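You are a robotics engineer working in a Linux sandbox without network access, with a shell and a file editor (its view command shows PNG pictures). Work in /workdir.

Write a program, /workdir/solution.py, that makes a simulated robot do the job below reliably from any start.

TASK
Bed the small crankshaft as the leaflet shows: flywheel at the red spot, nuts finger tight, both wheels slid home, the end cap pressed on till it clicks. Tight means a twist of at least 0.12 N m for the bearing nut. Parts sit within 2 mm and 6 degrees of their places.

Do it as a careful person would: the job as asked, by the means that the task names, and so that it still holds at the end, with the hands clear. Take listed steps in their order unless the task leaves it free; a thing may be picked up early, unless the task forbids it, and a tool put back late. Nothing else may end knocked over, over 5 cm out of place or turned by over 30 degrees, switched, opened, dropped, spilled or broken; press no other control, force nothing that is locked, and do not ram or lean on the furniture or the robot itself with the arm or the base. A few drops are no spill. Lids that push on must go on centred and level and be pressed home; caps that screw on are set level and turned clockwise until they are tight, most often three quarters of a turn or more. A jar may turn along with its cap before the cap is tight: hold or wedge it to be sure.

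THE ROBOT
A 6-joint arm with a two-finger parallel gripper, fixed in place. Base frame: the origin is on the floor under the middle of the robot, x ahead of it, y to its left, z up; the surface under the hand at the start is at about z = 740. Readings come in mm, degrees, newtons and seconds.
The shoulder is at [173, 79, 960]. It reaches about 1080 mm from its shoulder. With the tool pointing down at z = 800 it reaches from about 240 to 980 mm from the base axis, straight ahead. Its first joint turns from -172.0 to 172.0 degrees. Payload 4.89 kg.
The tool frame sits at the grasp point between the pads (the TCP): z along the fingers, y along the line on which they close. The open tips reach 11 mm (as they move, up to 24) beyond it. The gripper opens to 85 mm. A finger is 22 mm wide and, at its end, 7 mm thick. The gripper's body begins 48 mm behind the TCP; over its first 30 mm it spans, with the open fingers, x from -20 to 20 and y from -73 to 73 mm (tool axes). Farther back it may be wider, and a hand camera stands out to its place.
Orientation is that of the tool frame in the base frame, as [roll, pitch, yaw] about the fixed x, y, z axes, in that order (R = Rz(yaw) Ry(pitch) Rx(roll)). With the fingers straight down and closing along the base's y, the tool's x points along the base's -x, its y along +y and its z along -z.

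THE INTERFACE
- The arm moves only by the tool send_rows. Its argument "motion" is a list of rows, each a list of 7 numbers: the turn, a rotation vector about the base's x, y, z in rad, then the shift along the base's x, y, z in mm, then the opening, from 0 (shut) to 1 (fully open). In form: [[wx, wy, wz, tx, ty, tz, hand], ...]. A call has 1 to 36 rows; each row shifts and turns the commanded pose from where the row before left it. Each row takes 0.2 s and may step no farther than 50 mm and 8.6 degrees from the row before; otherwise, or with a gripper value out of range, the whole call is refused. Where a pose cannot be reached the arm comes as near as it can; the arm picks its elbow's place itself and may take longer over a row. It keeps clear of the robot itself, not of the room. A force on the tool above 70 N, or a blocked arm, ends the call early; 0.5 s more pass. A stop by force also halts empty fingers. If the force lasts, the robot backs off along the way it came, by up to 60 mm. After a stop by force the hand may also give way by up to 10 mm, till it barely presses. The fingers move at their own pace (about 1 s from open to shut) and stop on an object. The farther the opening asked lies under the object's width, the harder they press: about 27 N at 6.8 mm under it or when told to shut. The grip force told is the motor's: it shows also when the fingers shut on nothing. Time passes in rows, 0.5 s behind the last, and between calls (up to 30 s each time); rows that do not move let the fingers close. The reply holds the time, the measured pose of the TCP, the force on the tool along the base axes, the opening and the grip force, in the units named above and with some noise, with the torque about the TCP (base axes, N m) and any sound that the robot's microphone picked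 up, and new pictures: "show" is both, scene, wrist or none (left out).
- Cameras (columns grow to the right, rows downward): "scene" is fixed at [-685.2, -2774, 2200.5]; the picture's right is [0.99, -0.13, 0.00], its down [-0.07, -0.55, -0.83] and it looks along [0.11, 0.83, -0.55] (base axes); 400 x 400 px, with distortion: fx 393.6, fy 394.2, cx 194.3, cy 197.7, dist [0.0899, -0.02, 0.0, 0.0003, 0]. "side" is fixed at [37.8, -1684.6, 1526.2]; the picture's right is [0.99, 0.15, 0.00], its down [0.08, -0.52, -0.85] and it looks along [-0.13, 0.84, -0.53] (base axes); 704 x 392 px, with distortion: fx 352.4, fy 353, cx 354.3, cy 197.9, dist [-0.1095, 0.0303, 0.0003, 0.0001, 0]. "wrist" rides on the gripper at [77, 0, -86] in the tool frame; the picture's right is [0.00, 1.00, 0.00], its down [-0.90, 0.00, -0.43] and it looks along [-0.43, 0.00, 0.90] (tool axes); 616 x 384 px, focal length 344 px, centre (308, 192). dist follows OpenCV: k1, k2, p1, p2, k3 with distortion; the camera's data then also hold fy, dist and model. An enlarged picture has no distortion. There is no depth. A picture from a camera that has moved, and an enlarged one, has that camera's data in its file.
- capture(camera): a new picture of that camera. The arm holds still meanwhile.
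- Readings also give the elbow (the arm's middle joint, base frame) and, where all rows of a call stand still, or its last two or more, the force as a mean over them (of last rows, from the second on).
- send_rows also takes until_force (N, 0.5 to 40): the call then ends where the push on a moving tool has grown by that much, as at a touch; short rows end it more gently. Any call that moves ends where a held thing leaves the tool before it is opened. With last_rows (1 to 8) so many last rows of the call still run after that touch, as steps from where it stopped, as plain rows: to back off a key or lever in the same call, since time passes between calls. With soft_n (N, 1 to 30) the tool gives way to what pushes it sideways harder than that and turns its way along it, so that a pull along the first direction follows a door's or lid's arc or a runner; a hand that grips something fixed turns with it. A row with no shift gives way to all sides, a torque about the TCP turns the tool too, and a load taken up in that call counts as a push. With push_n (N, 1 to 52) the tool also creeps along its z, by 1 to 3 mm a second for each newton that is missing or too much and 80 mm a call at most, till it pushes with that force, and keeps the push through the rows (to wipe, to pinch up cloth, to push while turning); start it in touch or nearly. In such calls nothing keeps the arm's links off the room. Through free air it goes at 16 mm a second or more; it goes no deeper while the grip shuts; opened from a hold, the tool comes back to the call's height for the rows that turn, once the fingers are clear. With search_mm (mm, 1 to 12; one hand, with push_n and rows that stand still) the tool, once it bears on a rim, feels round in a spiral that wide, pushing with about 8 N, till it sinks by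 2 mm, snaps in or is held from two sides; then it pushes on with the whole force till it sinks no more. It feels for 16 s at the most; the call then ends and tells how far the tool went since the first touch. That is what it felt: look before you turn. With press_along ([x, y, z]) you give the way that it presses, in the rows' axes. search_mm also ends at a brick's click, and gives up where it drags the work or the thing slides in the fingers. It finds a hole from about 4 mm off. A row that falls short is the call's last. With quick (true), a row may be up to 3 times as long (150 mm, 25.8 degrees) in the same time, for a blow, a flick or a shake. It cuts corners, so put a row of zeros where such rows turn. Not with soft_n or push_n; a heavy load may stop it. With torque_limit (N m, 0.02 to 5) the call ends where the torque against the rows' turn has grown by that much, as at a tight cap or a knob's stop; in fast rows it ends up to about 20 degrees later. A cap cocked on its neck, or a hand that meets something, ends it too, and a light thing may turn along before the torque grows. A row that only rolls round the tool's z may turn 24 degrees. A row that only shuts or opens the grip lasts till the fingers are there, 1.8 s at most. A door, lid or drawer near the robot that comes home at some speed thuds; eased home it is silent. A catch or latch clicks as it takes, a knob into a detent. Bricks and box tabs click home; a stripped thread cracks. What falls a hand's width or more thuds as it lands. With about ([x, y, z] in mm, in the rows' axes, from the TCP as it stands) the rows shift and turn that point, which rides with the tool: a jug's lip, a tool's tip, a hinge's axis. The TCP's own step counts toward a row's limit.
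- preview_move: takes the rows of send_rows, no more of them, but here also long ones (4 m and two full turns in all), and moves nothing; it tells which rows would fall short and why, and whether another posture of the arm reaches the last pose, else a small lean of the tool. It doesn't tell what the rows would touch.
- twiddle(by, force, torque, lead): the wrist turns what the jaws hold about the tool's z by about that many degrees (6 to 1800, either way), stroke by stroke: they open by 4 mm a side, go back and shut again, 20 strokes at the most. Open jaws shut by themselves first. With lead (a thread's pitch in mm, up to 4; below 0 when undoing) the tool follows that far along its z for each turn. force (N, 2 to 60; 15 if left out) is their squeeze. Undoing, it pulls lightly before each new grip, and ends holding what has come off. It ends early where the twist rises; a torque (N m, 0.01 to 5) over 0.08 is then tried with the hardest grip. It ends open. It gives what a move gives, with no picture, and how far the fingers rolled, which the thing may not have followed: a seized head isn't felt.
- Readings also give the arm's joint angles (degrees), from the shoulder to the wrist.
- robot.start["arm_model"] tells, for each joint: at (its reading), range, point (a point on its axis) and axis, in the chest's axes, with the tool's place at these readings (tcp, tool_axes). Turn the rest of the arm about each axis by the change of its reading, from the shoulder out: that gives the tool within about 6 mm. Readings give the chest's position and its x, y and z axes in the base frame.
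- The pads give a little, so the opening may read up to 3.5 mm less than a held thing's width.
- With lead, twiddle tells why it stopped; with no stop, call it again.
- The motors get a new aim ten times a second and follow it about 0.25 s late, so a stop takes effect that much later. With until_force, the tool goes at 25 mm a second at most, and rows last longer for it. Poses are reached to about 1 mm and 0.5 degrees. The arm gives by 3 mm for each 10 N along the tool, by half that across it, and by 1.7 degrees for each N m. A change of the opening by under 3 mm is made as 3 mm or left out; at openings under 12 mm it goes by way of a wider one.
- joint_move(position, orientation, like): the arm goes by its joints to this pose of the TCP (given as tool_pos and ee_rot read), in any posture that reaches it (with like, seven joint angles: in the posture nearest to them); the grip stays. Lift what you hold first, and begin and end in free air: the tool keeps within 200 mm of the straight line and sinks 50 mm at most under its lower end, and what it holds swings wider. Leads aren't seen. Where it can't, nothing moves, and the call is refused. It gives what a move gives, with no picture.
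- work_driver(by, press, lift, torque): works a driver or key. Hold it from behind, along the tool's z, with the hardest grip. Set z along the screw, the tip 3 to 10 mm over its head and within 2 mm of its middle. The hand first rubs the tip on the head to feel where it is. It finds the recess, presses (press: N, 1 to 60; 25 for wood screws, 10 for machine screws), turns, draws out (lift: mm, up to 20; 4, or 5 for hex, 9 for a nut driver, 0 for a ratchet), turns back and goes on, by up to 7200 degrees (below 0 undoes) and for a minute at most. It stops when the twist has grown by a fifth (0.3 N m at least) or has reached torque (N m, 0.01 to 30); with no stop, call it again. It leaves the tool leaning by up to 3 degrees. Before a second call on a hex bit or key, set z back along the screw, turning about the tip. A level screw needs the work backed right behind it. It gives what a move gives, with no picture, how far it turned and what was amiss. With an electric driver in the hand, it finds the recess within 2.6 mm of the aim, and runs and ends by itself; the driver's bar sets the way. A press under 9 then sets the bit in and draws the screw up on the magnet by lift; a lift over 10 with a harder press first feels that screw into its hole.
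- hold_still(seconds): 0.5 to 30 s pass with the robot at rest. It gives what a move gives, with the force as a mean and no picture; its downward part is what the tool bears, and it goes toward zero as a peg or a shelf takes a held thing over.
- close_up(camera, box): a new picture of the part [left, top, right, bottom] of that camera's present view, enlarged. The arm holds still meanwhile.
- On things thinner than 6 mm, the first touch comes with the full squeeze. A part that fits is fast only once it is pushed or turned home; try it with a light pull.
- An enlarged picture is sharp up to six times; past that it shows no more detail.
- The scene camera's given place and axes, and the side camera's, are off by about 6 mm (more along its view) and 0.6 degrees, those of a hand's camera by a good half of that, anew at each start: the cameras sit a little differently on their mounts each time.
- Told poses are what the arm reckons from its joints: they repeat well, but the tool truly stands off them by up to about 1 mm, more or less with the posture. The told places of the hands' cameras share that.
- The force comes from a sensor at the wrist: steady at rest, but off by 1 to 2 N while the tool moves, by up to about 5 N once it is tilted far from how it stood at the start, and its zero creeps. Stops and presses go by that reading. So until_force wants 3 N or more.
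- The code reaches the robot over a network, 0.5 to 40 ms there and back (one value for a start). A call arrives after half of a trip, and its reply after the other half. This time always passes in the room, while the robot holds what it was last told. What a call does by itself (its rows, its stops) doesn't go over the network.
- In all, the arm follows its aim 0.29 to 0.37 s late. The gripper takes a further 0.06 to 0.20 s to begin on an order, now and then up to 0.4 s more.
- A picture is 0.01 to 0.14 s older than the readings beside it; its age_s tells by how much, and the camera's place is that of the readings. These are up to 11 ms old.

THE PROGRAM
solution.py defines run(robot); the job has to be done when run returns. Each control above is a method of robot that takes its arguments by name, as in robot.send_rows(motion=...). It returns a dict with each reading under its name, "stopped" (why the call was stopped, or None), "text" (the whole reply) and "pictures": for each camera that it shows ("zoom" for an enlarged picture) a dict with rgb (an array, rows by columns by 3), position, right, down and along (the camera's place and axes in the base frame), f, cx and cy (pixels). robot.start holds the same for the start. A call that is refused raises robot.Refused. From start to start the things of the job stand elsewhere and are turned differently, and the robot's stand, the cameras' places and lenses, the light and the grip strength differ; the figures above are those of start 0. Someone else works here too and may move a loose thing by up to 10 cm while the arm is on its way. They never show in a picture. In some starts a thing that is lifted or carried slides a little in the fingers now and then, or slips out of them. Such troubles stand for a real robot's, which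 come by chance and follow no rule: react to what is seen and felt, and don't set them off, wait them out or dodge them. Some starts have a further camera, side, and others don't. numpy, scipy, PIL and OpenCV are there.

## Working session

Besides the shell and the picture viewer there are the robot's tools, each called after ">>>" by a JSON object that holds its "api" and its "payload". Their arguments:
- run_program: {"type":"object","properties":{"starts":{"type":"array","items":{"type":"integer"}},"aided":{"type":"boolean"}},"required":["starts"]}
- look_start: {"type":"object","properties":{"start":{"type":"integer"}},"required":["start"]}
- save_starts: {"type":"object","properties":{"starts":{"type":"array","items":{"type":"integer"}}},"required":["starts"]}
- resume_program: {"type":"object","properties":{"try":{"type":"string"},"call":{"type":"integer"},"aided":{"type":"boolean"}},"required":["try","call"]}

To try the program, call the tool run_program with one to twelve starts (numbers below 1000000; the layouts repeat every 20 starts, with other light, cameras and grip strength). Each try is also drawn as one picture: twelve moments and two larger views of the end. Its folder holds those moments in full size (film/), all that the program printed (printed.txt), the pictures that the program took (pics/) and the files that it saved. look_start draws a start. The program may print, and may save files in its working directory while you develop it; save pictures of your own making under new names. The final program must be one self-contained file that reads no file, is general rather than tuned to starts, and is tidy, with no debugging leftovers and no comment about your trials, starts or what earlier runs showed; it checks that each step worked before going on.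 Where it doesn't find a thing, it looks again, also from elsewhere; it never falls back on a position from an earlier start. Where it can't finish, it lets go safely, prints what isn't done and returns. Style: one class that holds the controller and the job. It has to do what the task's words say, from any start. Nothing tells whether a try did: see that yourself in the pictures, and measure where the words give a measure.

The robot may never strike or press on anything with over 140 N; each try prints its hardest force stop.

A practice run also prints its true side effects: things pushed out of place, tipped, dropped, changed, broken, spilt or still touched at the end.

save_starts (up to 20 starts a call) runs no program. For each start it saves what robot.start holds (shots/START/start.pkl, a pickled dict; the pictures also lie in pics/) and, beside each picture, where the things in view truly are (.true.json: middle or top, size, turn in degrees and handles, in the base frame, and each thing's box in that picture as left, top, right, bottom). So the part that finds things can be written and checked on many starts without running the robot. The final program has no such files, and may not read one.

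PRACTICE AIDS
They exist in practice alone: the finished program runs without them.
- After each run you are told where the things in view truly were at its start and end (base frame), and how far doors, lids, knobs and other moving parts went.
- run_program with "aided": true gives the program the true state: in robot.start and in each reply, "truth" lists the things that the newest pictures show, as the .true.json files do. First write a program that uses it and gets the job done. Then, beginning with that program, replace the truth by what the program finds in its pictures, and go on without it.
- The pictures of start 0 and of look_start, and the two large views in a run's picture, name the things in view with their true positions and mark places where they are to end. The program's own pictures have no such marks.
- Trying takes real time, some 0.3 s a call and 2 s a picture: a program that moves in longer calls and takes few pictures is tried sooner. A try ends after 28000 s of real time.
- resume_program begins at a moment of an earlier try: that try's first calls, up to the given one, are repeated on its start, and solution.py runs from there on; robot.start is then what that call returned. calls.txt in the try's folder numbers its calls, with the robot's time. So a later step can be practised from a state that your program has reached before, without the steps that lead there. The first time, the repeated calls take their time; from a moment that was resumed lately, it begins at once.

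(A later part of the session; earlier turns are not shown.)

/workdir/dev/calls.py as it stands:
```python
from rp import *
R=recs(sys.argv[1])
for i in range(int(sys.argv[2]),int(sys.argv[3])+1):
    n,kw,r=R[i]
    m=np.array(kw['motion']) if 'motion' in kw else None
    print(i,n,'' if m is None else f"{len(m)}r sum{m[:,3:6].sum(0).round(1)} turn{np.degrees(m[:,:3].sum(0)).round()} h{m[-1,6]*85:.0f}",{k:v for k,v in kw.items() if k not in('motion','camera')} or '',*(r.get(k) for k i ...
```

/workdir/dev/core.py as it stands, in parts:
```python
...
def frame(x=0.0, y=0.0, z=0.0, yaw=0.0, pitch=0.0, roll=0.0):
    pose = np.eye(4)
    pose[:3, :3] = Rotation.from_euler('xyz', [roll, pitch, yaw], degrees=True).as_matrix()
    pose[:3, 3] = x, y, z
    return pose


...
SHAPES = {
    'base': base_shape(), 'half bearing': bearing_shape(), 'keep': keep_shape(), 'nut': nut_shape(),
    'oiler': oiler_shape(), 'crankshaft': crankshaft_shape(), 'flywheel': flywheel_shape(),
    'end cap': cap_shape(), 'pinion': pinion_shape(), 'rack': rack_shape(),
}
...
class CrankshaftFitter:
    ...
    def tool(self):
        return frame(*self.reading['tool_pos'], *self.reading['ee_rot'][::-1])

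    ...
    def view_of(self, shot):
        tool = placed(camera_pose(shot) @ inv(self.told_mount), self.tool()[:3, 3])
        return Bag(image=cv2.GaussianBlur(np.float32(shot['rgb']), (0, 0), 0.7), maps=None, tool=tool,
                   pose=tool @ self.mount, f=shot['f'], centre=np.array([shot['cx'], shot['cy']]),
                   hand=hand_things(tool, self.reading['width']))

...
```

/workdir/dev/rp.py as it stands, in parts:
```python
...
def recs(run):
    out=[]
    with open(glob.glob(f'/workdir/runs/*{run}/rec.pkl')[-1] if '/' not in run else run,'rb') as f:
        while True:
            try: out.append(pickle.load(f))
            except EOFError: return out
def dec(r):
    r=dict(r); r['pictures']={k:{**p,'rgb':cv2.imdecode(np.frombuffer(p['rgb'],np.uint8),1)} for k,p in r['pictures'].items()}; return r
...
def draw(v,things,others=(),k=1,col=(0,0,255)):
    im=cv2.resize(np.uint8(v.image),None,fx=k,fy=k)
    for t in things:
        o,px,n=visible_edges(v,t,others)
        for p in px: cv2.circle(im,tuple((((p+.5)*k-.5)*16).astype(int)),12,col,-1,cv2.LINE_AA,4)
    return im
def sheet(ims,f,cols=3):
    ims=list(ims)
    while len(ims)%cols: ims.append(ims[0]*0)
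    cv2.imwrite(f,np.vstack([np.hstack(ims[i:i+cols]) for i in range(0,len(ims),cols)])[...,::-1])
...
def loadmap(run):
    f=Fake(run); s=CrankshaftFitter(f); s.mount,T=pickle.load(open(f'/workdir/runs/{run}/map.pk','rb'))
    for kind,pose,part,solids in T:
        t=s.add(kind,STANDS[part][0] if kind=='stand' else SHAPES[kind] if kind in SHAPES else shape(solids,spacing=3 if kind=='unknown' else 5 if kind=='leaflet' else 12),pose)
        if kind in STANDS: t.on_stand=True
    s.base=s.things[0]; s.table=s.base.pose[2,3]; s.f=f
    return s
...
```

```bash
cd /workdir && cat runs/021_start64/log.txt | cut -c1-200; ls runs/021_start64 runs/021_start64/film
```

```text
[62] == plan half bearing ([200.9, 319.2, 8.3, 10.3, -0.0, -0.0], 'cost 0.4', 'in_hand', [0.0, 0.0, 17.4, 180.0, -0.0, 180.0], 40) 
[65] still_there True [0.3, -0.1, -0.2, 0.2, -0.0, -0.0]
[69] take None   [199.3, 318.0, 80.3]
[73] see_held [ 0.2 -0.  -0.3] [-0.  -0.2 -0. ] w 28.1
[74] base_in_view [-0.3, -0.1, -0.3, 0.0]
[74] offer [-2.1, -50.1, 82.4, -180.0, -0.2, -180.0]
[78] slide_on True off [ 0.6  0.  -0.2] F [ 0. -0.  2.] None
[83] base_in_view [-0.1, -0.1, -0.1, -0.0]
[83] inspect ('short -0.1 share 0.95', [0.0, -50.8, 65.8, -0.2, 0.2, -0.5])
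[83] == plan half bearing ([79.4, 313.4, 8.4, 98.5, 0.0, -0.0], 'cost 12.2', 'in_hand', [7.4, -0.0, 28.5, 180.0, 22.5, 180.0], 33) 
[87] still_there True [-0.1, 0.1, 0.0, -0.1, 0.0, 0.0]
[91] take None   [71.3, 351.7, 84.4]
[95] see_held [-0.8 -0.2  0.4] [ 0.4 -2.8 -0.6] w 28.1
[96] base_in_view [-0.5, -0.1, 0.6, 0.0]
[96] offer False
[97] see_held [-0.1  0.   0. ] [ 0. -0. -0.] w 28.1
[103] put_aside None   [-56.9, 256.3, 75.6]
[103] == plan half bearing ([-92.0, 256.0, 9.0, -0.0, -0.0, -0.0], 'cost 0.3', 'in_hand', [0.0, 0.0, 17.4, 180.0, 0.0, 180.0], 40) 
[106] still_there True [-1.8, 1.1, -0.1, -0.1, -0.0, -0.0]
[110] take None   [-94.2, 257.5, 80.8]
[114] see_held [-0.1  0.   0.2] [ 0. -0. -0.] w 28.1
[115] base_in_view [-0.3, -0.1, -0.1, -0.0]
[115] offer [-0.6, 49.9, 82.9, 180.0, -0.0, 180.0]
[119] slide_on True off [-0.   0.4 -0.1] F [-0. -0.  1.] None
[124] base_in_view [-0.0, -0.1, -0.2, -0.0]
[124] inspect ('short -0.4 share 0.97', [-0.4, 49.3, 65.4, -0.1, -0.2, -0.6])
[124] == plan crankshaft ([120.5, -0.2, 43.7, 0.0, -0.0, -0.0], 'cost 0.5', 'in_hand', [0.0, 0.0, 14.4, 90.0, 0.0, -180.0], 40) 
[128] still_there True [0.2, 0.5, -0.2, -0.1, -0.0, 0.0]
[132] take None   [120.1, -0.5, 93.2]
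[136] see_held [-0.2  0.1 -0.3] [0. 0. 0.] w 27.5
[137] base_in_view [-0.3, 0.4, 0.1, 0.0]
[137] offer [-0.4, -0.5, 88.8, 90.0, 0.0, 180.0]
[141] slide_on True off [-0.5  0.7  0.2] F [ 0. -1. -1.] None
[145] base_in_view [-0.3, 0.2, 0.2, 0.0]
[145] inspect ('short -0.4 share 0.91', [-0.1, 0.9, 74.8, -0.2, 0.0, -0.4])
[145] == plan half bearing ([23.3, 165.9, 8.3, -156.1, 0.0, -180.0], 'cost 0.7', 'in_hand', [0.0, 0.0, 25.4, 0.0, 0.0, 0.0], 40) 
[149] still_there True [0.1, -0.0, 0.3, 0.1, 0.0, 0.0]
[153] take None   [23.5, 165.8, 88.6]
[157] see_held [-0.   0.1 -0.3] [ 0. -0. -0.] w 28.1
[158] base_in_view [-0.5, -0.1, 0.0, -0.0]
[158] offer [-0.2, -50.1, 108.9, 180.0, -0.0, 180.0]
[162] slide_on True off [ 0.4  0.2 -0.5] F [ 4. -1. -0.] None
[166] base_in_view [-0.4, -0.8, 0.3, 0.0]
[166] inspect ('short -0.3 share 0.95', [-0.8, -50.3, 84.0, -179.9, -0.1, 180.0])
[166] == plan half bearing ([133.9, 136.4, 8.4, -154.6, 0.0, -180.0], 'cost 0.8', 'in_hand', [0.0, 0.0, 25.4, -0.0, 0.0, -0.0], 40) 
[170] still_there True [-0.1, 0.0, 0.2, -0.1, 0.0, -0.0]
[174] take None   [133.9, 137.3, 88.0]
[178] see_held [-0.2  0.  -0.2] [-0. -0.  0.] w 28.1
[179] base_in_view [-0.2, 0.1, -0.2, -0.0]
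[179] offer False
[180] see_held [-0.  -0.  -0.1] [-0.   0.1  0. ] w 28.1
[186] put_aside None   [-92.0, 256.8, 77.6]
[186] == plan half bearing ([-92.0, 256.0, 9.0, 180.0, 0.0, -180.0], 'cost 0.7', 'in_hand', [0.0, 0.0, 25.4, 0.0, 0.0, 0.0], 40) 
[189] still_there True [1.0, 0.9, 0.2, -0.2, -0.0, 0.0]
[193] take None   [-93.0, 256.3, 89.5]
[197] see_held [-0.3  0.1  0. ] [ 0.  -0.1  0. ] w 28.1
[198] base_in_view [-0.2, -0.1, -0.1, -0.0]
[198] offer [-0.1, 49.9, 109.5, 180.0, -0.1, 180.0]
[202] slide_on True off [-0.4  0.5 -0.3] F [ 0. -1. -0.] None
[206] base_in_view [-0.3, -0.7, 0.3, 0.0]
[206] inspect ('short 0.1 share 0.96', [-0.7, 49.9, 84.5, 179.8, -0.0, -179.8])
[206] == plan keep ([-171.3, 197.7, 4.5, 7.4, -0.0, -0.0], 'cost 0.3', 'in_hand', [0.0, 0.0, 20.8, -180.0, 0.0, -180.0], 34) 
[209] still_there True [-0.0, 0.2, 0.1, 0.0, -0.0, 0.0]
[213] take None   [-171.9, 199.3, 79.3]
[217] see_held [ 0.2 -0.  -0.1] [-0.  -0.1  0. ] w 21.9
[218] base_in_view [-0.3, 0.0, -0.1, 0.1]
[218] offer [0.1, -49.9, 117.9, -179.9, -0.1, -180.0]
[222] slide_on True off [-0.1 -0.4  6.9] F [ 0. -0. -0.] stopped in row 10: the force on the tool changed by as much as was asked; the commanded pose now lies on the row's line, as far along as the to
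[226] base_in_view [-0.4, 0.0, -0.1, 0.0]
[226] inspect ('short 0.6 share 0.89', [-0.3, -49.8, 98.4, 0.6, 0.7, 0.4])
[226] == plan keep ([160.2, 415.1, 4.3, 66.1, -0.0, -0.0], 'cost 0.7', 'in_hand', [-0.0, 0.0, 21.0, -180.0, -0.0, -180.0], 34) 
[230] still_there True [-0.1, 0.1, 0.3, -0.1, -0.0, 0.0]
[234] take None   [160.0, 415.5, 79.8]
[238] see_held [-0.7 -0.1  0.7] [-0.  -2.   0.2] w 21.9
[239] base_in_view [-0.3, 0.1, 0.0, -0.0]
[239] offer [0.1, 50.1, 118.9, -179.8, -2.0, -180.0]
[242] slide_on True off [0.3 0.1 6. ] F [ 1. -1.  0.] stopped in row 10: the force on the tool changed by as much as was asked; the commanded pose now lies on the row's line, as far along as the tool 
[246] base_in_view [-0.3, -0.3, 0.1, -0.0]
[246] inspect ('short 6.4 share 0.95', [0.2, 50.6, 104.5, 0.6, 0.1, 1.0])
[246] == plan nut ([134.2, 201.4, 5.6, 47.0, -0.0, -0.0], 'cost 0.3', 'in_hand', [0.0, 0.0, 20.5, 150.0, 0.0, 180.0], 29) 
[249] still_there True [-0.3, -0.1, 0.1, -2.2, -0.0, -0.0]
[253] take None   [133.9, 201.4, 80.7]
[257] see_held [ 0.1 -0.  -0.1] [-0. -0.  0.] w 17.3
[258] base_in_view [-0.1, 0.2, 0.1, 0.0]
[258] offer [-27.0, -49.8, 135.6, 150.0, -0.0, -180.0]
[262] slide_on True off [-0.3 -0.1  0.7] F [ 1. -0. -0.] stopped in row 4: the force on the tool changed by as much as was asked; the commanded pose now lies on the row's line, as far along as the too
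[266] tighten False   [-28.0, -49.7, 175.9]
[268] base_in_view [-0.0, 0.4, -0.0, -0.0]
[268] inspect ('short 0.2 share 0.93', [-27.5, -49.5, 108.7, 55.5, 0.0, -0.7])
[268] == plan nut ([177.2, 63.7, 5.7, 54.6, -0.0, -0.0], 'cost 0.4', 'in_hand', [0.0, -0.0, 20.5, 150.0, 0.0, 180.0], 29) 
[271] still_there True [-0.1, -0.0, 0.1, 0.1, -0.0, -0.0]
[275] take None   [176.2, 63.4, 81.1]
[279] see_held [ 0.2  0.  -0.1] [-0. -0.  0.] w 16.7
[280] base_in_view [-0.6, 0.2, 0.3, 0.0]
[280] offer [26.0, 50.5, 136.6, 150.0, -0.0, -180.0]
[284] slide_on True off [-0.3 -0.2  0.6] F [-1.  0.  3.] None
[288] tighten False   [27.0, 50.0, 176.4]
[290] base_in_view [-0.1, -0.1, 0.3, 0.0]
[290] inspect ('short 0.1 share 0.93', [26.2, 50.4, 108.9, 55.9, -0.1, -0.5])
[290] == plan nut ([175.2, -139.8, 5.7, 47.4, -0.0, -0.0], 'cost 0.4', 'in_hand', [0.0, -0.0, 20.5, 150.0, 0.0, 180.0], 29) 
[294] still_there True [-0.3, -0.1, 0.1, -0.3, -0.0, -0.0]
[298] take None   [174.4, -139.7, 80.8]
[302] see_held [-0.1  0.   0. ] [-0.  -0.6  0. ] w 16.7
[303] base_in_view [-0.4, 0.2, 0.3, 0.0]
[303] offer [26.6, -49.7, 135.5, 150.1, -0.6, -180.0]
[307] slide_on True off [-0.5  0.1  0.9] F [ 0. -1. -0.] stopped in row 4: the force on the tool changed by as much as was asked; the commanded pose now lies on the row's line, as far along as the too
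[311] tighten False   [26.6, -49.9, 173.4]
[313] base_in_view [-0.1, -0.0, -0.3, -0.1]
[313] inspect ('short 0.7 share 0.89', [26.3, -49.7, 109.0, 46.3, -0.2, -0.6])
[313] == plan nut ([100.0, -184.8, 5.7, 48.8, -0.0, -0.0], 'cost 7.2', 'in_hand', [-7.8, -0.0, 22.2, 119.8, -3.7, -173.5], 31.5) ASIDE
[317] still_there True [-0.4, 0.3, 0.0, -1.2, 0.0, 0.0]
[321] take None   [81.4, -180.9, 81.4]
[322] see_held [-0.   0.  -0.1] [ 0. -0. -0.] w 19.7
[328] put_aside None   [-155.3, -23.3, 70.7]
[328] == plan nut ([-140.0, -32.0, 5.5, 30.0, -0.0, -0.0], 'cost 0.3', 'in_hand', [0.0, 0.0, 20.5, 90.0, 0.0, 180.0], 29) 
[331] still_there True [0.2, 0.1, 0.0, 0.4, -0.0, -0.0]
[335] take None   [-140.1, -32.0, 81.7]
[339] see_held [-0.2 -0.  -0.2] [-0. -0.  0.] w 16.7
[340] base_in_view [-0.1, 0.0, 0.2, 0.0]
[340] offer [-27.0, 50.0, 135.8, 150.0, -0.0, -180.0]
[342] slide_on True off [-0.2  0.1  0.7] F [-0. -1. -0.] stopped in row 4: the force on the tool changed by as much as was asked; the commanded pose now lies on the row's line, as far along as the too
[346] tighten False   [-28.5, 49.8, 174.4]
[348] base_in_view [0.1, 0.3, -0.5, 0.0]
[348] inspect ('short 0.6 share 0.93', [-27.5, 49.8, 108.6, 47.3, -0.7, -0.3])
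[348] == plan oiler ([-113.4, 58.3, 13.6, -0.0, -0.0, -0.0], 'cost 0.2', 'in_hand', [0.0, 0.0, 23.1, 165.0, 0.0, 180.0], 27) 
[351] still_there True [-0.0, -0.3, -0.1, -0.0, -0.0, -0.0]
[355] take None   [-113.9, 58.0, 91.0]
[359] see_held [-0.8  0.1  0.6] [-0.1 -0.2 -0. ] w 15.1
[360] base_in_view [-0.3, 0.1, -0.1, 0.0]
[360] offer [-1.1, -49.5, 130.6, 150.0, -0.2, -179.9]
[363] slide_on True off [ 0.5 -0.2 -0.8] F [ 0. -1. -0.] None
[367] base_in_view [0.4, 0.3, 0.0, -0.0]
[367] inspect ('short 0.3 share 0.96', [-0.1, -49.8, 108.4, -0.0, -1.3, -1.0])
[367] == plan oiler ([-41.5, 172.2, 13.7, -0.0, -0.0, -0.0], 'cost 0.2', 'in_hand', [0.0, 0.0, 23.1, 180.0, 0.0, 180.0], 27) 
[371] still_there True [0.3, 0.1, -0.1, -0.0, -0.0, -0.0]
[375] take None   [-41.4, 172.1, 91.5]
[379] see_held [-0.2 -0.1  0.1] [-0. -0. -0.] w 15.1
[380] base_in_view [-0.0, 0.0, 0.2, -0.0]
[380] offer [-1.0, 50.3, 131.1, 165.0, -0.0, -180.0]
[384] slide_on True off [ 0.6 -0.3 -0.9] F [ 0. -0.  2.] None
[388] base_in_view [-0.2, -0.2, -0.0, 0.1]
[388] inspect ('short -0.1 share 0.98', [0.3, 49.8, 107.9, 0.1, -1.6, -0.9])
[388] == plan flywheel ([5.1, -224.9, 61.8, 0.1, -0.0, -0.0], 'cost 0.4', 'in_hand', [0.0, 0.0, 54.0, -180.0, -0.0, -180.0], 28) 
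[391] still_there True [-0.5, 0.5, 0.0, -0.1, 0.0, 0.0]
[395] take None   [4.2, -260.1, 114.8]
[399] see_held [ 0.1 -0.2  0.1] [0. 0. 0.] w 15.7
[400] base_in_view [-0.3, 0.2, -0.4, 0.0]
[400] offer [-1.3, -89.7, 127.8, -180.0, 0.0, 180.0]
[404] slide_on True off [0.2 0.2 0.3] F [-0. -4. -6.] None
[412] push_flywheel None   [0.3, -121.6, 94.1]
[415] base_in_view [0.0, -0.3, 0.2, -0.1]
[415] inspect ('short -2.1 share 0.88', [0.0, -78.2, 75.1, 0.1, -0.0, 1.0])
[415] == plan end cap ([135.2, -213.1, 44.1, -0.2, -0.0, -0.0], 'cost 2.2', 'in_hand', [-3.0, -0.0, 17.2, -90.0, 0.0, 172.5], 34) 
[419] still_there True [-0.4, 1.0, -0.3, -0.0, -0.0, 0.1]
[423] take None   [134.5, -252.5, 60.3]
[427] see_held [-0.6  0.  -0. ] [-0.  -0.1 -0. ] w 21.6
[428] base_in_view [-0.2, -0.5, 0.2, -0.1]
[428] offer [-0.3, -108.8, 92.3, -90.1, 7.4, 180.0]
[432] slide_on True off [ 0.   1.3 -0.6] F [-0. -2. -4.] None
[435] press_cap None  snap [-0.3, -105.8, 91.7]
[441] base_in_view [-0.3, 0.1, 0.5, 0.0]
[441] inspect ('short -1.5 share 0.95', [-0.2, -101.3, 75.4, 0.1, -0.0, 0.1])
[441] == plan pinion ([129.9, 324.1, 44.1, 0.9, -0.0, -0.0], 'cost 0.8', 'in_hand', [-13.0, 0.0, 16.9, 90.0, 0.0, -180.0], 32) 
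[444] still_there True [-0.1, 0.1, 0.0, -0.5, 0.0, -0.1]
[448] take None  snap [130.5, 377.9, 62.1]
[452] see_held [-0.5  0.1 -0.3] [0.  0.1 0. ] w 19.7
[453] base_in_view [-0.4, 0.2, 0.1, -0.0]
[453] offer [-0.4, 98.4, 92.3, 90.0, 0.1, 180.0]
[455] slide_on True off [ 1.  14.   0.7] F [-0.  1. -4.] stopped in row 13: the force on the tool changed by as much as was asked; the commanded pose now lies on the row's line, as far along as the to
[460] base_in_view [0.0, 0.3, 0.5, 0.0]
[460] inspect ('short 14.4 share 0.76', [0.3, 94.6, 75.6, 0.2, -0.0, -0.7])
runs/021_start64:
calls.txt
film
film.png
log.txt
map.pk
pics
printed.txt
rec.pkl
solution.py

runs/021_start64/film:
00_0s.png
01_40s.png
02_67s.png
03_105s.png
04_158s.png
05_196s.png
06_275s.png
07_343s.png
08_642s.png
09_1040s.png
10_1160s.png
11_1298s.png
```

```bash
cd /workdir && sed -n 350,364p src/a_geom.py; cd dev; python calls.py 021_start64 218 224 | cut -c1-400; python calls.py 021_start64 239 244 | cut -c1-400;  python calls.py 021_start64 258 267 | cut -c1-500; python calls.py 021_start64 280 289 | cut -c1-500; python - <<'E'
from rp import *
R=recs('021_start64')
for i in (263,264,265): print(R[i][2]['text'][:900]); print({k:v for k,v in R[i][2].items() if k not in('text','pictures')})
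E
```

```text
    """A part's place on the base, how far before it the two first meet, and how far before it the hand stops."""
    return Bag(kind=kind, place=place, way=WAYS_ON.get(kind, -Z), entry=entry, early=early,
               most_lean={'nut': 4, 'half bearing': 25, 'keep': 32}.get(kind, 48))


STEPS = [
    *(step('half bearing', frame(0, side * PEDESTAL_Y, SHAFT_Z - 9), 36) for side in SIDES),
    step('crankshaft', frame(0, 0, SHAFT_Z), 26),
    *(step('half bearing', frame(0, side * PEDESTAL_Y, SHAFT_Z + 9, pitch=180), 18) for side in SIDES),
    *(step('keep', frame(0, side * PEDESTAL_Y, PEDESTAL_TOP + 5), 18.5) for side in SIDES),
    *(step('nut', frame(x * STUD_X, y * PEDESTAL_Y, PEDESTAL_TOP + 15.5), 8.5, 7)
      for x, y in ((-1, -1), (1, 1), (1, -1), (-1, 1))),
    *(step('oiler', frame(0, side * PEDESTAL_Y, PEDESTAL_TOP + 15), 9) for side in SIDES),
    step('flywheel', frame(0, -80, SHAFT_Z), 36, 10),
    step('end cap', frame(0, -103, SHAFT_Z), 11),
218 close_up  {'box': [44, 42, 566, 368]}
219 send_rows 4r sum[ -0.    0.1 -13.2] turn[-0.  0.  0.] h0  [610.2, -138.9, 878.1] [0.0, -0.6, -1.6] 21.9 26.9
220 send_rows 3r sum[ 0.3 -1.   1. ] turn[0. 0. 0.] h0  [610.2, -139.5, 879.3] [-0.1, -0.5, -1.6] 21.9 26.8
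221 send_rows 3r sum[ 0.3 -0.4 -0.2] turn[0. 0. 0.] h0  [610.2, -139.5, 879.2] [-0.3, -0.6, -1.6] 21.9 27.2
222 send_rows 12r sum[ -0.   0. -23.] turn[-0.  0.  0.] h0 {'until_force': 10} [610.4, -140.3, 864.5] [0.2, -0.4, -0.2] 21.9 26.3 stopped in row 10: the force on the tool changed by as much as was asked; the commanded pose now lies on the row's line, as far along as the tool got
223 send_rows 1r sum[0. 0. 0.] turn[0. 0. 0.] h30  [610.4, -140.2, 864.4] [0.4, -0.4, -0.4] 29.7 0.0
224 send_rows 3r sum[-0.2  0.  45. ] turn[-0. -0.  0.] h30  [610.3, -140.2, 909.6] [0.4, -0.7, -0.7] 29.7 0.1
239 close_up  {'box': [46, 42, 568, 368]}
240 send_rows 4r sum[ -0.2   0.1 -12.2] turn[-0.  2.  0.] h0  [610.6, -39.6, 878.9] [0.2, -0.6, -1.3] 21.9 26.2
241 send_rows 3r sum[-0.1 -0.2  1.1] turn[0. 0. 0.] h0  [610.4, -39.6, 880.0] [0.0, -0.5, -1.8] 21.9 27.0
242 send_rows 12r sum[ -0.   0. -23.] turn[-0.  0.  0.] h0 {'until_force': 10} [610.8, -39.7, 864.5] [0.7, -0.5, 0.4] 21.9 26.8 stopped in row 10: the force on the tool changed by as much as was asked; the commanded pose now lies on the row's line, as far along as the tool got
243 send_rows 1r sum[0. 0. 0.] turn[0. 0. 0.] h30  [610.8, -39.7, 864.6] [0.2, -0.8, -0.3] 29.7 0.1
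244 send_rows 4r sum[ 1.6  0.  45. ] turn[ 0. -0.  0.] h30  [611.4, -39.9, 909.4] [0.3, -0.8, -1.0] 29.7 0.0
258 close_up  {'box': [30, 39, 583, 384]}
259 send_rows 4r sum[ -0.    0.2 -12.9] turn[0. 0. 0.] h0  [583.7, -139.5, 878.9] [0.2, -0.3, -0.2] 17.3 26.9
260 send_rows 3r sum[-0.3 -0.2  0.8] turn[0. 0. 0.] h0  [583.7, -139.6, 879.7] [0.1, -0.5, -0.5] 17.3 26.5
261 send_rows 3r sum[-0.3 -0.1 -0. ] turn[0. 0. 0.] h0  [583.6, -139.6, 879.7] [0.4, -0.7, -0.5] 17.3 26.6
262 send_rows 5r sum[-0.  0. -6.] turn[0. 0. 0.] h0 {'until_force': 10} [583.1, -139.8, 875.9] [0.6, -0.4, -0.1] 16.7 26.8 stopped in row 4: the force on the tool changed by as much as was asked; the commanded pose now lies on the row's line, as far along as the tool got
263 twiddle  {'by': 1800, 'force': 15, 'torque': 0.24, 'lead': 1.25} [583.2, -140.0, 873.4] [0.1, -0.8, -0.4] 26.5 0.1
264 twiddle  {'by': 1800, 'force': 15, 'torque': 0.24, 'lead': 1.25} [582.8, -139.9, 871.4] [0.3, -0.9, -0.5] 26.5 0.1
265 twiddle  {'by': 1800, 'force': 15, 'torque': 0.24, 'lead': 1.25} [582.6, -139.8, 870.9] [-0.1, -0.7, -1.3] 26.7 0.0 the twist at the wrist rose to the torque asked for
266 send_rows 4r sum[ 0.  0. 45.] turn[-0. -0. -0.] h27  [582.4, -139.6, 915.5] [0.2, -0.7, -1.2] 26.7 0.1
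267 send_rows 8r sum[-36.4  21.   32.4] turn[-19. -28.   7.] h27  [546.4, -118.7, 948.2] [-1.3, -0.1, -1.0] 26.7 0.0
280 close_up  {'box': [32, 42, 581, 384]}
281 send_rows 4r sum[ -0.5   0.1 -12.7] turn[0. 0. 0.] h0  [636.3, -39.3, 880.3] [0.1, -1.1, -0.6] 16.7 26.6
282 send_rows 3r sum[ 0.1 -0.2  0.4] turn[0. 0. 0.] h0  [636.3, -39.3, 880.4] [0.2, -0.9, -0.5] 16.7 26.9
283 send_rows 3r sum[ 0.1 -0.2  0.3] turn[0. 0. 0.] h0  [636.2, -39.4, 881.3] [0.3, -0.7, -1.0] 16.7 26.9
284 send_rows 5r sum[-0.  0. -6.] turn[0. 0. 0.] h0 {'until_force': 10} [636.1, -39.7, 876.8] [-0.8, 0.4, 3.3] 16.7 27.2
285 twiddle  {'by': 1800, 'force': 15, 'torque': 0.24, 'lead': 1.25} [637.6, -39.6, 874.6] [-0.2, -0.9, -0.8] 26.5 0.1
286 twiddle  {'by': 1800, 'force': 15, 'torque': 0.24, 'lead': 1.25} [636.7, -39.8, 872.4] [0.0, -0.5, -1.2] 26.5 0.1
287 twiddle  {'by': 1800, 'force': 15, 'torque': 0.24, 'lead': 1.25} [637.4, -40.0, 871.5] [-0.2, -0.5, -1.0] 26.5 0.0 the twist at the wrist rose to the torque asked for
288 send_rows 4r sum[ 0.  0. 45.] turn[-0. -0. -0.] h26  [637.4, -39.9, 916.0] [-0.6, -1.0, -1.2] 26.5 0.1
289 send_rows 7r sum[-37.2  21.3  31.8] turn[-18. -29.   5.] h26  [600.6, -18.5, 948.3] [-1.7, -0.1, -1.0] 26.5 0.1
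clock: 456.4
tool_pos: [583.2, -140.0, 873.4]
ee_rot: [-179.5, -0.6, 0.5]
ft_force: [0.1, -0.8, -0.4]
mean force: [0.12, -0.73, -0.47]
wrist_torque: [0.13, -0.02, 0.02]
width: 26.5
gripper_force: 0.1
joint angles: [-29.7, 16.7, 0.0, 113.3, 130.3, 89.3, 149.8]
elbow: [170.0, -53.9, 1367.0]
chest position: [0.0, -0.1, 960.0]
chest axes: [[1.0, 0.0, 0.0], [0.0, 1.0, 0.0], [0.0, 0.0, 1.0]]
fingers rolled: 1050.0
strokes: 7
{'stopped': None, 'clock': 456.4, 'tool_pos': [583.2, -140.0, 873.4], 'ee_rot': [-179.5, -0.6, 0.5], 'ft_force': [0.1, -0.8, -0.4], 'mean force': [0.12, -0.73, -0.47], 'wrist_torque': [0.13, -0.02, 0.02], 'width': 26.5, 'gripper_force': 0.1, 'joint angles': [-29.7, 16.7, 0.0, 113.3, 130.3, 89.3, 149.8], 'elbow': [170.0, -53.9, 1367.0], 'chest position': [0.0, -0.1, 960.0], 'chest axes': [[1.0, 0.0, 0.0], [0.0, 1.0, 0.0], [0.0, 0.0, 1.0]], 'fingers rolled': 1050.0, 'strokes': 7}
clock: 517.9
tool_pos: [582.8, -139.9, 871.4]
ee_rot: [179.9, -0.8, 0.1]
ft_force: [0.3, -0.9, -0.5]
mean force: [0.29, -0.69, -0.58]
wrist_torque: [0.13, 0.02, 0.01]
width: 26.5
gripper_force: 0.1
joint angles: [-29.5, 16.8, 0.0, 113.7, 131.3, 89.6, 150.4]
elbow: [170.0, -53.9, 1367.0]
chest position: [0.0, -0.1, 960.0]
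chest axes: [[1.0, 0.0, 0.0], [0.0, 1.0, 0.0], [0.0, 0.0, 1.0]]
fingers rolled: 900.0
strokes: 6
{'stopped': None, 'clock': 517.9, 'tool_pos': [582.8, -139.9, 871.4], 'ee_rot': [179.9, -0.8, 0.1], 'ft_force': [0.3, -0.9, -0.5], 'mean force': [0.29, -0.69, -0.58], 'wrist_torque': [0.13, 0.02, 0.01], 'width': 26.5, 'gripper_force': 0.1, 'joint angles': [-29.5, 16.8, 0.0, 113.7, 131.3, 89.6, 150.4], 'elbow': [170.0, -53.9, 1367.0], 'chest position': [0.0, -0.1, 960.0], 'chest axes': [[1.0, 0.0, 0.0], [0.0, 1.0, 0.0], [0.0, 0.0, 1.0]], 'fingers rolled': 900.0, 'strokes': 6}
clock: 551.4
tool_pos: [582.6, -139.8, 870.9]
ee_rot: [179.6, 0.9, 142.7]
ft_force: [-0.1, -0.7, -1.3]
mean force: [-0.25, -0.69, -1.08]
wrist_torque: [0.11, -0.06, 0.0]
width: 26.7
gripper_force: 0.0
joint angles: [-29.4, 16.8, 0.0, 113.9, 131.6, 89.7, 7.8]
elbow: [170.0, -53.9, 1367.0]
chest position: [0.0, -0.1, 960.0]
chest axes: [[1.0, 0.0, 0.0], [0.0, 1.0, 0.0], [0.0, 0.0, 1.0]]
fingers rolled: 202.0
strokes: 4
stopped: the twist at the wrist rose to the torque asked for
{'stopped': 'the twist at the wrist rose to the torque asked for', 'clock': 551.4, 'tool_pos': [582.6, -139.8, 870.9], 'ee_rot': [179.6, 0.9, 142.7], 'ft_force': [-0.1, -0.7, -1.3], 'mean force': [-0.25, -0.69, -1.08], 'wrist_torque': [0.11, -0.06, 0.0], 'width': 26.7, 'gripper_force': 0.0, 'joint angles': [-29.4, 16.8, 0.0, 113.9, 131.6, 89.7, 7.8], 'elbow': [170.0, -53.9, 1367.0], 'chest position': [0.0, -0.1, 960.0], 'chest axes': [[1.0, 0.0, 0.0], [0.0, 1.0, 0.0], [0.0, 0.0, 1.0]], 'fingers rolled': 202.0, 'strokes': 4}
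```

```bash
cd /workdir && cat runs/021_start64/printed.txt | head -60; grep -h "slide_on" runs/021_*/log.txt | wc -l; grep -c "offer False" runs/021_*/log.txt; grep -h tighten runs/021_*/log.txt | awk '{print $3}' | sort | uniq -c
```

```text
done
drops 0 moved 0
180
runs/021_start62/log.txt:3
runs/021_start63/log.txt:3
runs/021_start64/log.txt:2
runs/021_start65/log.txt:1
runs/021_start66/log.txt:0
runs/021_start68/log.txt:0
runs/021_start70/log.txt:1
runs/021_start72/log.txt:4
runs/021_start74/log.txt:4
runs/021_start75/log.txt:1
runs/021_start78/log.txt:1
runs/021_start79/log.txt:4
     47 False
```

```bash
cd /workdir && for f in runs/02[01]_*/log.txt; do echo "== $f"; grep -A1 -h "!! lose" $f | grep -v "^--" | cut -c1-260 | sed 's/the held thing left the tool.*//' ; done
```

```text
== runs/021_start62/log.txt
[285] !! lose nut [-164. -201.    6.] not held None
[285] take None   [-164.7, -199.8, 80.9]
[302] !! lose nut [-166. -196.  121.] DROP stopped in row 3: 
[303] offer False
[319] !! lose nut [-165. -193.   54.] DROP stopped in row 5: 
[319] take None stopped in row 5: 
== runs/021_start63/log.txt
[232] !! lose nut [-139. -128.    6.] not held None
[232] take None   [-139.9, -127.7, 80.8]
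[330] !! lose nut [-163. -127.    6.] not held None
[330] take None   [-164.6, -128.2, 80.5]
== runs/021_start64/log.txt
== runs/021_start65/log.txt
== runs/021_start66/log.txt
[231] !! lose nut [ 100. -131.    6.] not held None
[231] take None   [98.8, -130.1, 81.4]
[245] !! lose nut [144. 140.  54.] DROP stopped in row 5: 
[245] take None stopped in row 5: 
== runs/021_start68/log.txt
== runs/021_start70/log.txt
[71] !! lose half bearing [-25. 222.  53.] DROP stopped in row 5: 
[71] take None stopped in row 5: 
[310] !! lose nut [-165. -296.    6.] not held None
[310] take None   [-164.5, -295.9, 81.0]
== runs/021_start72/log.txt
[317] !! lose nut [-187.  351.    6.] not held None
[317] take None   [-188.1, 351.6, 81.9]
== runs/021_start74/log.txt
[189] !! lose keep [-188.  180.  120.] DROP stopped in row 3: 
[190] offer False
[225] !! lose keep [123. 355.   4.] not held None
[225] take None  thud [58.7, 348.5, 74.0]
[332] !! lose nut [ 72.  95. 121.] DROP stopped in row 3: 
[333] offer False
[362] !! lose nut [-69. 208.   5.] not held None
[362] take None  thudthud [-68.5, 207.6, 81.2]
== runs/021_start75/log.txt
== runs/021_start78/log.txt
[250] !! lose nut [188.  20.  54.] DROP stopped in row 5: 
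[250] take None stopped in row 5: 
[327] !! lose oiler [162.  68.  14.] not held None
[327] take None   [161.3, 68.4, 91.6]
[364] !! lose oiler [133. 162.  14.] not held None
[364] take None   [174.4, 203.9, 68.9]
[394] !! lose oiler [221. 281.   7.] not held None
[394] take None   [220.0, 280.1, 85.5]
[444] !! lose oiler [220. 281.   7.] not held None
[444] take None   [219.9, 280.2, 84.9]
== runs/021_start79/log.txt
[215] !! lose nut [ 27.   1. 161.] DROP stopped in row 7: 
[216] offer False
[231] !! lose nut [184. -71. 121.] DROP stopped in row 3: 
[232] offer False
[262] !! lose nut [-142.   64.    5.] not held None
[262] take None  thudthud [-140.3, 63.6, 80.4]
[317] !! lose nut [-139.   -8.    6.] not held None
[317] take None  thudthud [-140.4, -8.6, 80.5]
```

```bash
cd /workdir && for f in runs/021_*/log.txt; do echo "== $f"; grep -B5 "offer False" $f | grep -E "plan|see_held|offer|lose" | cut -c1-170 ; done
```

```text
== runs/021_start62/log.txt
[126] == plan half bearing ([86.3, 187.4, 8.7, 171.6, 0.0, -180.0], 'cost 0.6', 'in_hand', [0.0, 0.0, 25.4, 0.0, 0.0, -0.0], 40) 
[133] offer False
[263] == plan nut ([180.0, 21.4, 5.6, -22.6, -0.0, 0.0], 'cost 0.3', 'in_hand', [-0.0, -0.0, 20.5, -150.0, 0.0, -180.0], 29) 
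[274] see_held [-4.8  0.2  5.1] [ 0.  -5.1  0. ] w 16.6
[275] offer False
[294] == plan nut ([-165.8, -197.1, 5.7, -29.9, -0.0, 0.0], 'cost 0.5', 'in_hand', [-0.0, 0.0, 20.5, -150.0, 0.0, -180.0], 29) 
[302] !! lose nut [-166. -196.  121.] DROP stopped in row 3: the held thing left the tool; the commanded pose is now the measured one
[303] offer False
== runs/021_start63/log.txt
[209] == plan nut ([93.6, -134.4, 5.7, 0.2, -0.0, -0.0], 'cost 0.2', 'in_hand', [0.0, 0.0, 20.5, 150.0, 0.0, 180.0], 29) 
[221] see_held [-4.1  0.1  5. ] [ 0.  -5.4  0. ] w 16.9
[222] offer False
[308] == plan nut ([-142.3, -124.7, 5.6, -29.5, -0.0, 0.0], 'cost 0.5', 'in_hand', [0.0, 0.0, 20.5, -150.0, 0.0, -180.0], 29) 
[319] see_held [-5.4  0.   6.2] [ 0. -6.  0.] w 16.9
[320] offer False
[373] offer [-0.3, -49.8, 130.9, 150.1, -0.0, 180.0]
[381] see_held [ 0.9  0.1 -2.1] [-0.1  8.6  0. ] w 14.8
[382] offer False
== runs/021_start64/log.txt
[83] == plan half bearing ([79.4, 313.4, 8.4, 98.5, 0.0, -0.0], 'cost 12.2', 'in_hand', [7.4, -0.0, 28.5, 180.0, 22.5, 180.0], 33) 
[95] see_held [-0.8 -0.2  0.4] [ 0.4 -2.8 -0.6] w 28.1
[96] offer False
[166] == plan half bearing ([133.9, 136.4, 8.4, -154.6, 0.0, -180.0], 'cost 0.8', 'in_hand', [0.0, 0.0, 25.4, -0.0, 0.0, -0.0], 40) 
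[178] see_held [-0.2  0.  -0.2] [-0. -0.  0.] w 28.1
[179] offer False
== runs/021_start65/log.txt
[142] == plan half bearing ([-106.6, 127.4, 8.5, -18.0, -0.0, -180.0], 'cost 0.6', 'in_hand', [0.0, 0.0, 25.4, 180.0, -0.0, 0.0], 40) 
[149] offer False
== runs/021_start66/log.txt
== runs/021_start68/log.txt
== runs/021_start70/log.txt
[288] == plan nut ([61.7, -154.3, 5.8, 0.9, -0.0, 0.0], 'cost 0.6', 'in_hand', [-0.0, 0.0, 20.5, 90.0, 0.0, 180.0], 29) 
[299] see_held [-5.  -0.1  5.8] [-0.  -5.9  0. ] w 16.8
[300] offer False
== runs/021_start72/log.txt
[130] == plan half bearing ([65.0, 172.7, 8.6, -26.0, -0.0, -180.0], 'cost 0.7', 'in_hand', [0.0, 0.0, 25.4, 180.0, -0.0, 0.0], 40) 
[142] see_held [-0.2  0.1 -0.1] [-0.  0.  0.] w 28.2
[143] offer False
[273] == plan nut ([100.7, -139.4, 5.7, 79.0, -0.0, -0.0], 'cost 0.4', 'in_hand', [0.0, 0.0, 20.5, 30.0, -0.0, 180.0], 29) 
[285] see_held [-5.9 -0.1  6.8] [-0. -7.  0.] w 16.6
[286] offer False
[293] == plan nut ([163.3, -241.8, 5.6, 77.9, -0.0, -0.0], 'cost 0.5', 'in_hand', [0.0, 0.0, 20.5, 30.0, -0.0, 180.0], 29) 
[306] see_held [-4.7 -0.   5.6] [-0.  -5.9 -0. ] w 16.6
[307] offer False
[350] == plan nut ([-192.3, 352.1, 5.6, 44.3, -0.0, -0.0], 'cost 0.7', 'in_hand', [0.0, -0.0, 20.5, -150.0, 0.0, -180.0], 29) 
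[361] see_held [-3.6  0.1  4.3] [-0.  -4.5 -0. ] w 16.6
[362] offer False
== runs/021_start74/log.txt
[126] == plan half bearing ([118.4, 161.2, 8.5, -1.0, -0.0, 180.0], 'cost 0.7', 'in_hand', [0.0, 0.0, 25.4, 180.0, -0.0, 0.0], 40) 
[134] offer False
[181] == plan keep ([-188.5, 180.0, 4.5, 151.1, 0.0, 0.0], 'cost 0.3', 'in_hand', [0.0, 0.0, 20.8, 0.0, 0.0, 180.0], 34) 
[189] !! lose keep [-188.  180.  120.] DROP stopped in row 3: the held thing left the tool; the commanded pose is now the measured one
[190] offer False
[323] == plan nut ([71.7, 95.4, 5.7, 59.5, 0.0, -0.0], 'cost 4.5', 'in_hand', [-0.0, 0.0, 20.4, 120.0, 0.0, 180.0], 31.5) 
[332] !! lose nut [ 72.  95. 121.] DROP stopped in row 3: the held thing left the tool; the commanded pose is now the measured one
[333] offer False
[340] == plan nut ([73.0, 94.9, 5.6, 19.6, -0.0, -0.0], 'cost 1.0', 'in_hand', [0.0, 0.0, 20.5, 150.0, -0.0, -180.0], 29) 
[351] see_held [-9.1  0.2  6.5] [  0. -19.   0.] w 16.8
[352] offer False
== runs/021_start75/log.txt
[125] == plan half bearing ([-5.4, 175.8, 8.5, -3.3, -0.0, 180.0], 'cost 0.6', 'in_hand', [0.0, 0.0, 25.4, 180.0, -0.0, 0.0], 40) 
[133] offer False
== runs/021_start78/log.txt
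[126] == plan half bearing ([-2.0, 183.7, 8.5, -8.0, -0.0, 180.0], 'cost 0.6', 'in_hand', [0.0, 0.0, 25.4, 180.0, 0.0, 0.0], 40) 
[134] offer False
== runs/021_start79/log.txt
[206] == plan nut ([176.3, 141.0, 5.7, 17.3, -0.0, -0.0], 'cost 0.3', 'in_hand', [0.0, -0.0, 20.5, 150.0, 0.0, 180.0], 29) 
[215] !! lose nut [ 27.   1. 161.] DROP stopped in row 7: the held thing left the tool; the commanded pose is now the measured one
[216] offer False
[223] == plan nut ([183.9, -72.0, 5.6, 5.3, -0.0, -0.0], 'cost 0.2', 'in_hand', [0.0, 0.0, 20.5, 150.0, -0.0, -180.0], 29) 
[231] !! lose nut [184. -71. 121.] DROP stopped in row 3: the held thing left the tool; the commanded pose is now the measured one
[232] offer False
[240] == plan nut ([192.8, 18.2, 5.7, -1.3, -0.0, -0.0], 'cost 0.3', 'in_hand', [0.0, 0.0, 20.5, 150.0, 0.0, 180.0], 29) 
[251] see_held [-4.5  0.2  5.4] [-0.   0.8  0. ] w 16.8
[252] offer False
[295] == plan nut ([168.9, -116.7, 5.6, 31.0, -0.0, -0.0], 'cost 0.3', 'in_hand', [0.0, -0.0, 20.5, 150.0, 0.0, 180.0], 29) 
[306] see_held [-7.1  0.1  8.2] [ 0.  -7.7  0. ] w 16.8
[307] offer False
```

```bash
cd /workdir/dev && cat > t19.py <<'E'
from rp import *
import re
ims=[]
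for run,n in [('021_start62',274),('021_start63',221),('021_start64',257),('021_start74',351),('021_start79',306),('021_start63',381)]:
    s=loadmap(run); R=s.f.R; s.reading=R[n-1][2]
    v=s.view_of(dec(R[n][2])['pictures']['zoom'])
    kind='oiler' if n==381 else 'nut'
    ih=frame(0,0,20.5,150,0,180) if kind=='nut' else frame(0,0,23.1,150,0,180)
    t=Bag(shape=SHAPES[kind],pose=v.tool@ih)
    im=draw(v,[t],v.hand); ims.append(cv2.resize(im,(616,384)))
sheet(ims,'a.png',3)
E
python t19.py
```

```text
(no output)
```

View /workdir/dev/a.png

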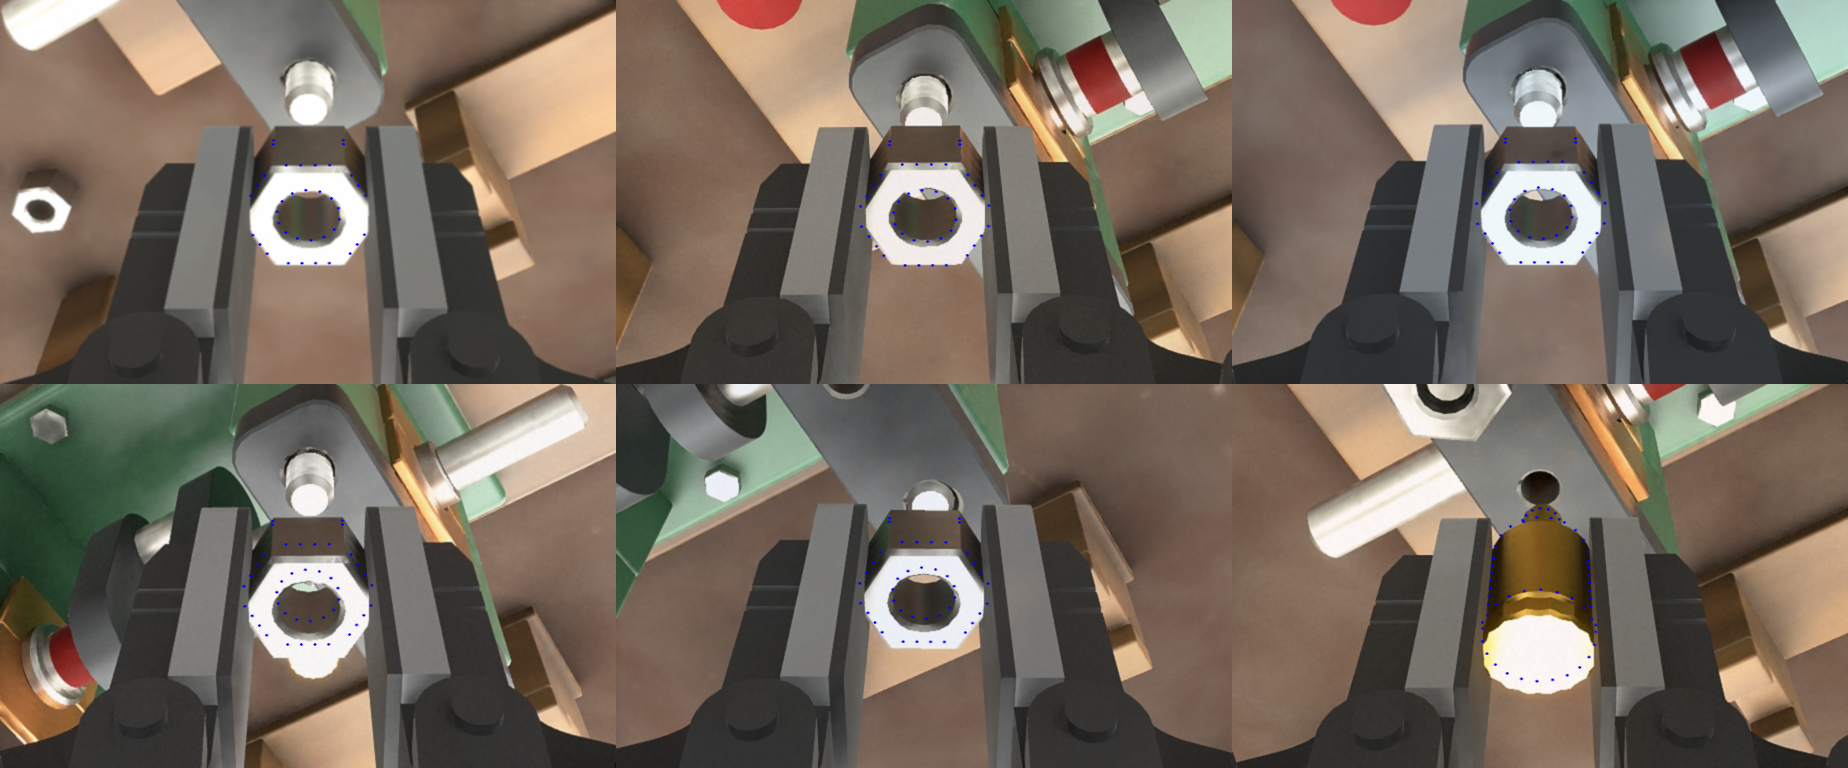

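```bash
cd /workdir && python - <<'E'
import glob,re,numpy as np
for f in sorted(glob.glob('runs/02[01]_*/log.txt')+glob.glob('runs/019_*/log.txt')):
    kind=None
    for l in open(f):
        m=re.match(r'\[(\d+)\] == plan ([a-z ]+?) (\(|None)',l)
        if m: kind=m.group(2)
        m=re.match(r'\[(\d+)\] see_held \[(.*?)\] \[(.*?)\] w (.*)',l)
        if m:
            a=np.array(m.group(2).split(),float); b=np.array(m.group(3).split(),float)
            if (np.abs(a).max()>1.0 or np.abs(b).max()>2.5) and not(kind=='nut' and a[0]<-3): print(f[5:16],m.group(1),kind,a,b,m.group(4))
E
```

```text
019_start60 159 half bearing [-0.1  0.1 -0. ] [-0.  -7.3  0.1] 28.0
021_start62 95 half bearing [-0.5  0.1  3.4] [-0.  -0.8  0. ] 28.1
021_start62 339 nut [-2.5  0.2  2.6] [ 0.  -3.3  0. ] 16.6
021_start62 362 nut [-1.5  0.1  1.5] [ 0.  -2.3  0. ] 19.6
021_start62 382 oiler [-0.9  0.1  3.6] [-0.   0.2 -0. ] 15.2
021_start62 423 flywheel [0.2 0.2 1.5] [-0.1  8.  -0. ] 15.5
021_start62 473 pinion [ 0.2  0.1 -1.1] [0.  3.6 0. ] 19.6
021_start63 381 oiler [ 0.9  0.1 -2.1] [-0.1  8.6  0. ] 14.8
021_start64 95 half bearing [-0.8 -0.2  0.4] [ 0.4 -2.8 -0.6] 28.1
021_start66 92 half bearing [-1.2  0.1  1.1] [ 0.1 -0.6 -0.5] 32.7
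021_start66 356 oiler [-1.4  0.   2.9] [-0.1  0.2 -0. ] 14.7
021_start66 377 oiler [-0.  -0.   3.2] [ 0.  -2.8  0. ] 15.3
021_start68 287 nut [-1.3  0.4  3.9] [ 0. 10.  0.] 16.8
021_start68 326 oiler [-0.   0.3 -0.4] [-0.1 -2.9 -0. ] 15.3
021_start68 381 flywheel [-0.2  0.2  1. ] [ -0.2 -12.    0. ] 15.6
021_start68 433 pinion [ 0.8  0.1 -1.6] [-0.   3.3 -0. ] 19.5
021_start70 110 half bearing [-0.3 -0.   3.1] [-0.1 -0.9  0.2] 28.0
021_start70 441 pinion [ 0.5 -0.  -1.9] [0. 3. 0.] 19.5
021_start72 199 keep [-1.   0.1  0.7] [ 0.  -2.7  0.2] 22.1
021_start72 219 keep [-2.1  0.   2.8] [ 0.  -1.9  0.1] 22.1
021_start72 240 nut [ 1.1  0.1 -2. ] [ 0.   0.2 -0. ] 16.6
021_start72 287 nut [ 6.4  0.2 -7.7] [-0.1  6.8  0.1] 16.6
021_start72 363 nut [ 4.1  0.  -4.9] [-0.   4.3  0. ] 16.6
021_start72 443 flywheel [-0.  -0.   1.8] [ 0.  -4.   0.2] 15.7
021_start72 495 pinion [-0.8  0.1  0.1] [0.  3.8 0. ] 19.5
021_start74 289 nut [ 1.2  0.1 -2.3] [-0. -0.  0.] 16.8
021_start74 353 nut [-1.4 -0.   1.4] [-0.  -2.7  0. ] 16.8
021_start74 384 nut [ 0.5  0.1 -3.3] [-0.1  0.7  0. ] 16.8
021_start75 253 nut [ 1.1  0.1 -1.3] [-0.  -0.3 -0. ] 16.7
021_start75 360 flywheel [-0.1 -0.   2.2] [ 0.1 -4.  -0.1] 15.6
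021_start78 268 nut [ 1.2 -0.   0.5] [-0.1  0.5  0. ] 16.7
021_start78 290 nut [0.8 0.  1.2] [-0.   0.1  0. ] 16.7
021_start78 345 oiler [-0.7 -0.1 -0.1] [ 0.1 -3.2  0. ] 15.1
021_start78 385 oiler [-9.4  0.3 12.3] [-0.1 15.1  0.1] 13.2
021_start78 413 oiler [-5.3  0.4  8.1] [0.  8.  0.1] 14.0
021_start78 462 oiler [-1.7  0.   2. ] [ 0.1  2.3 -0.2] 15.7
021_start79 308 nut [ 4.4  0.1 -5.1] [ 0.  10.7  0. ] 16.8
021_start79 337 nut [-0.5  0.  -1.6] [-0.  -0.8  0. ] 16.8
```

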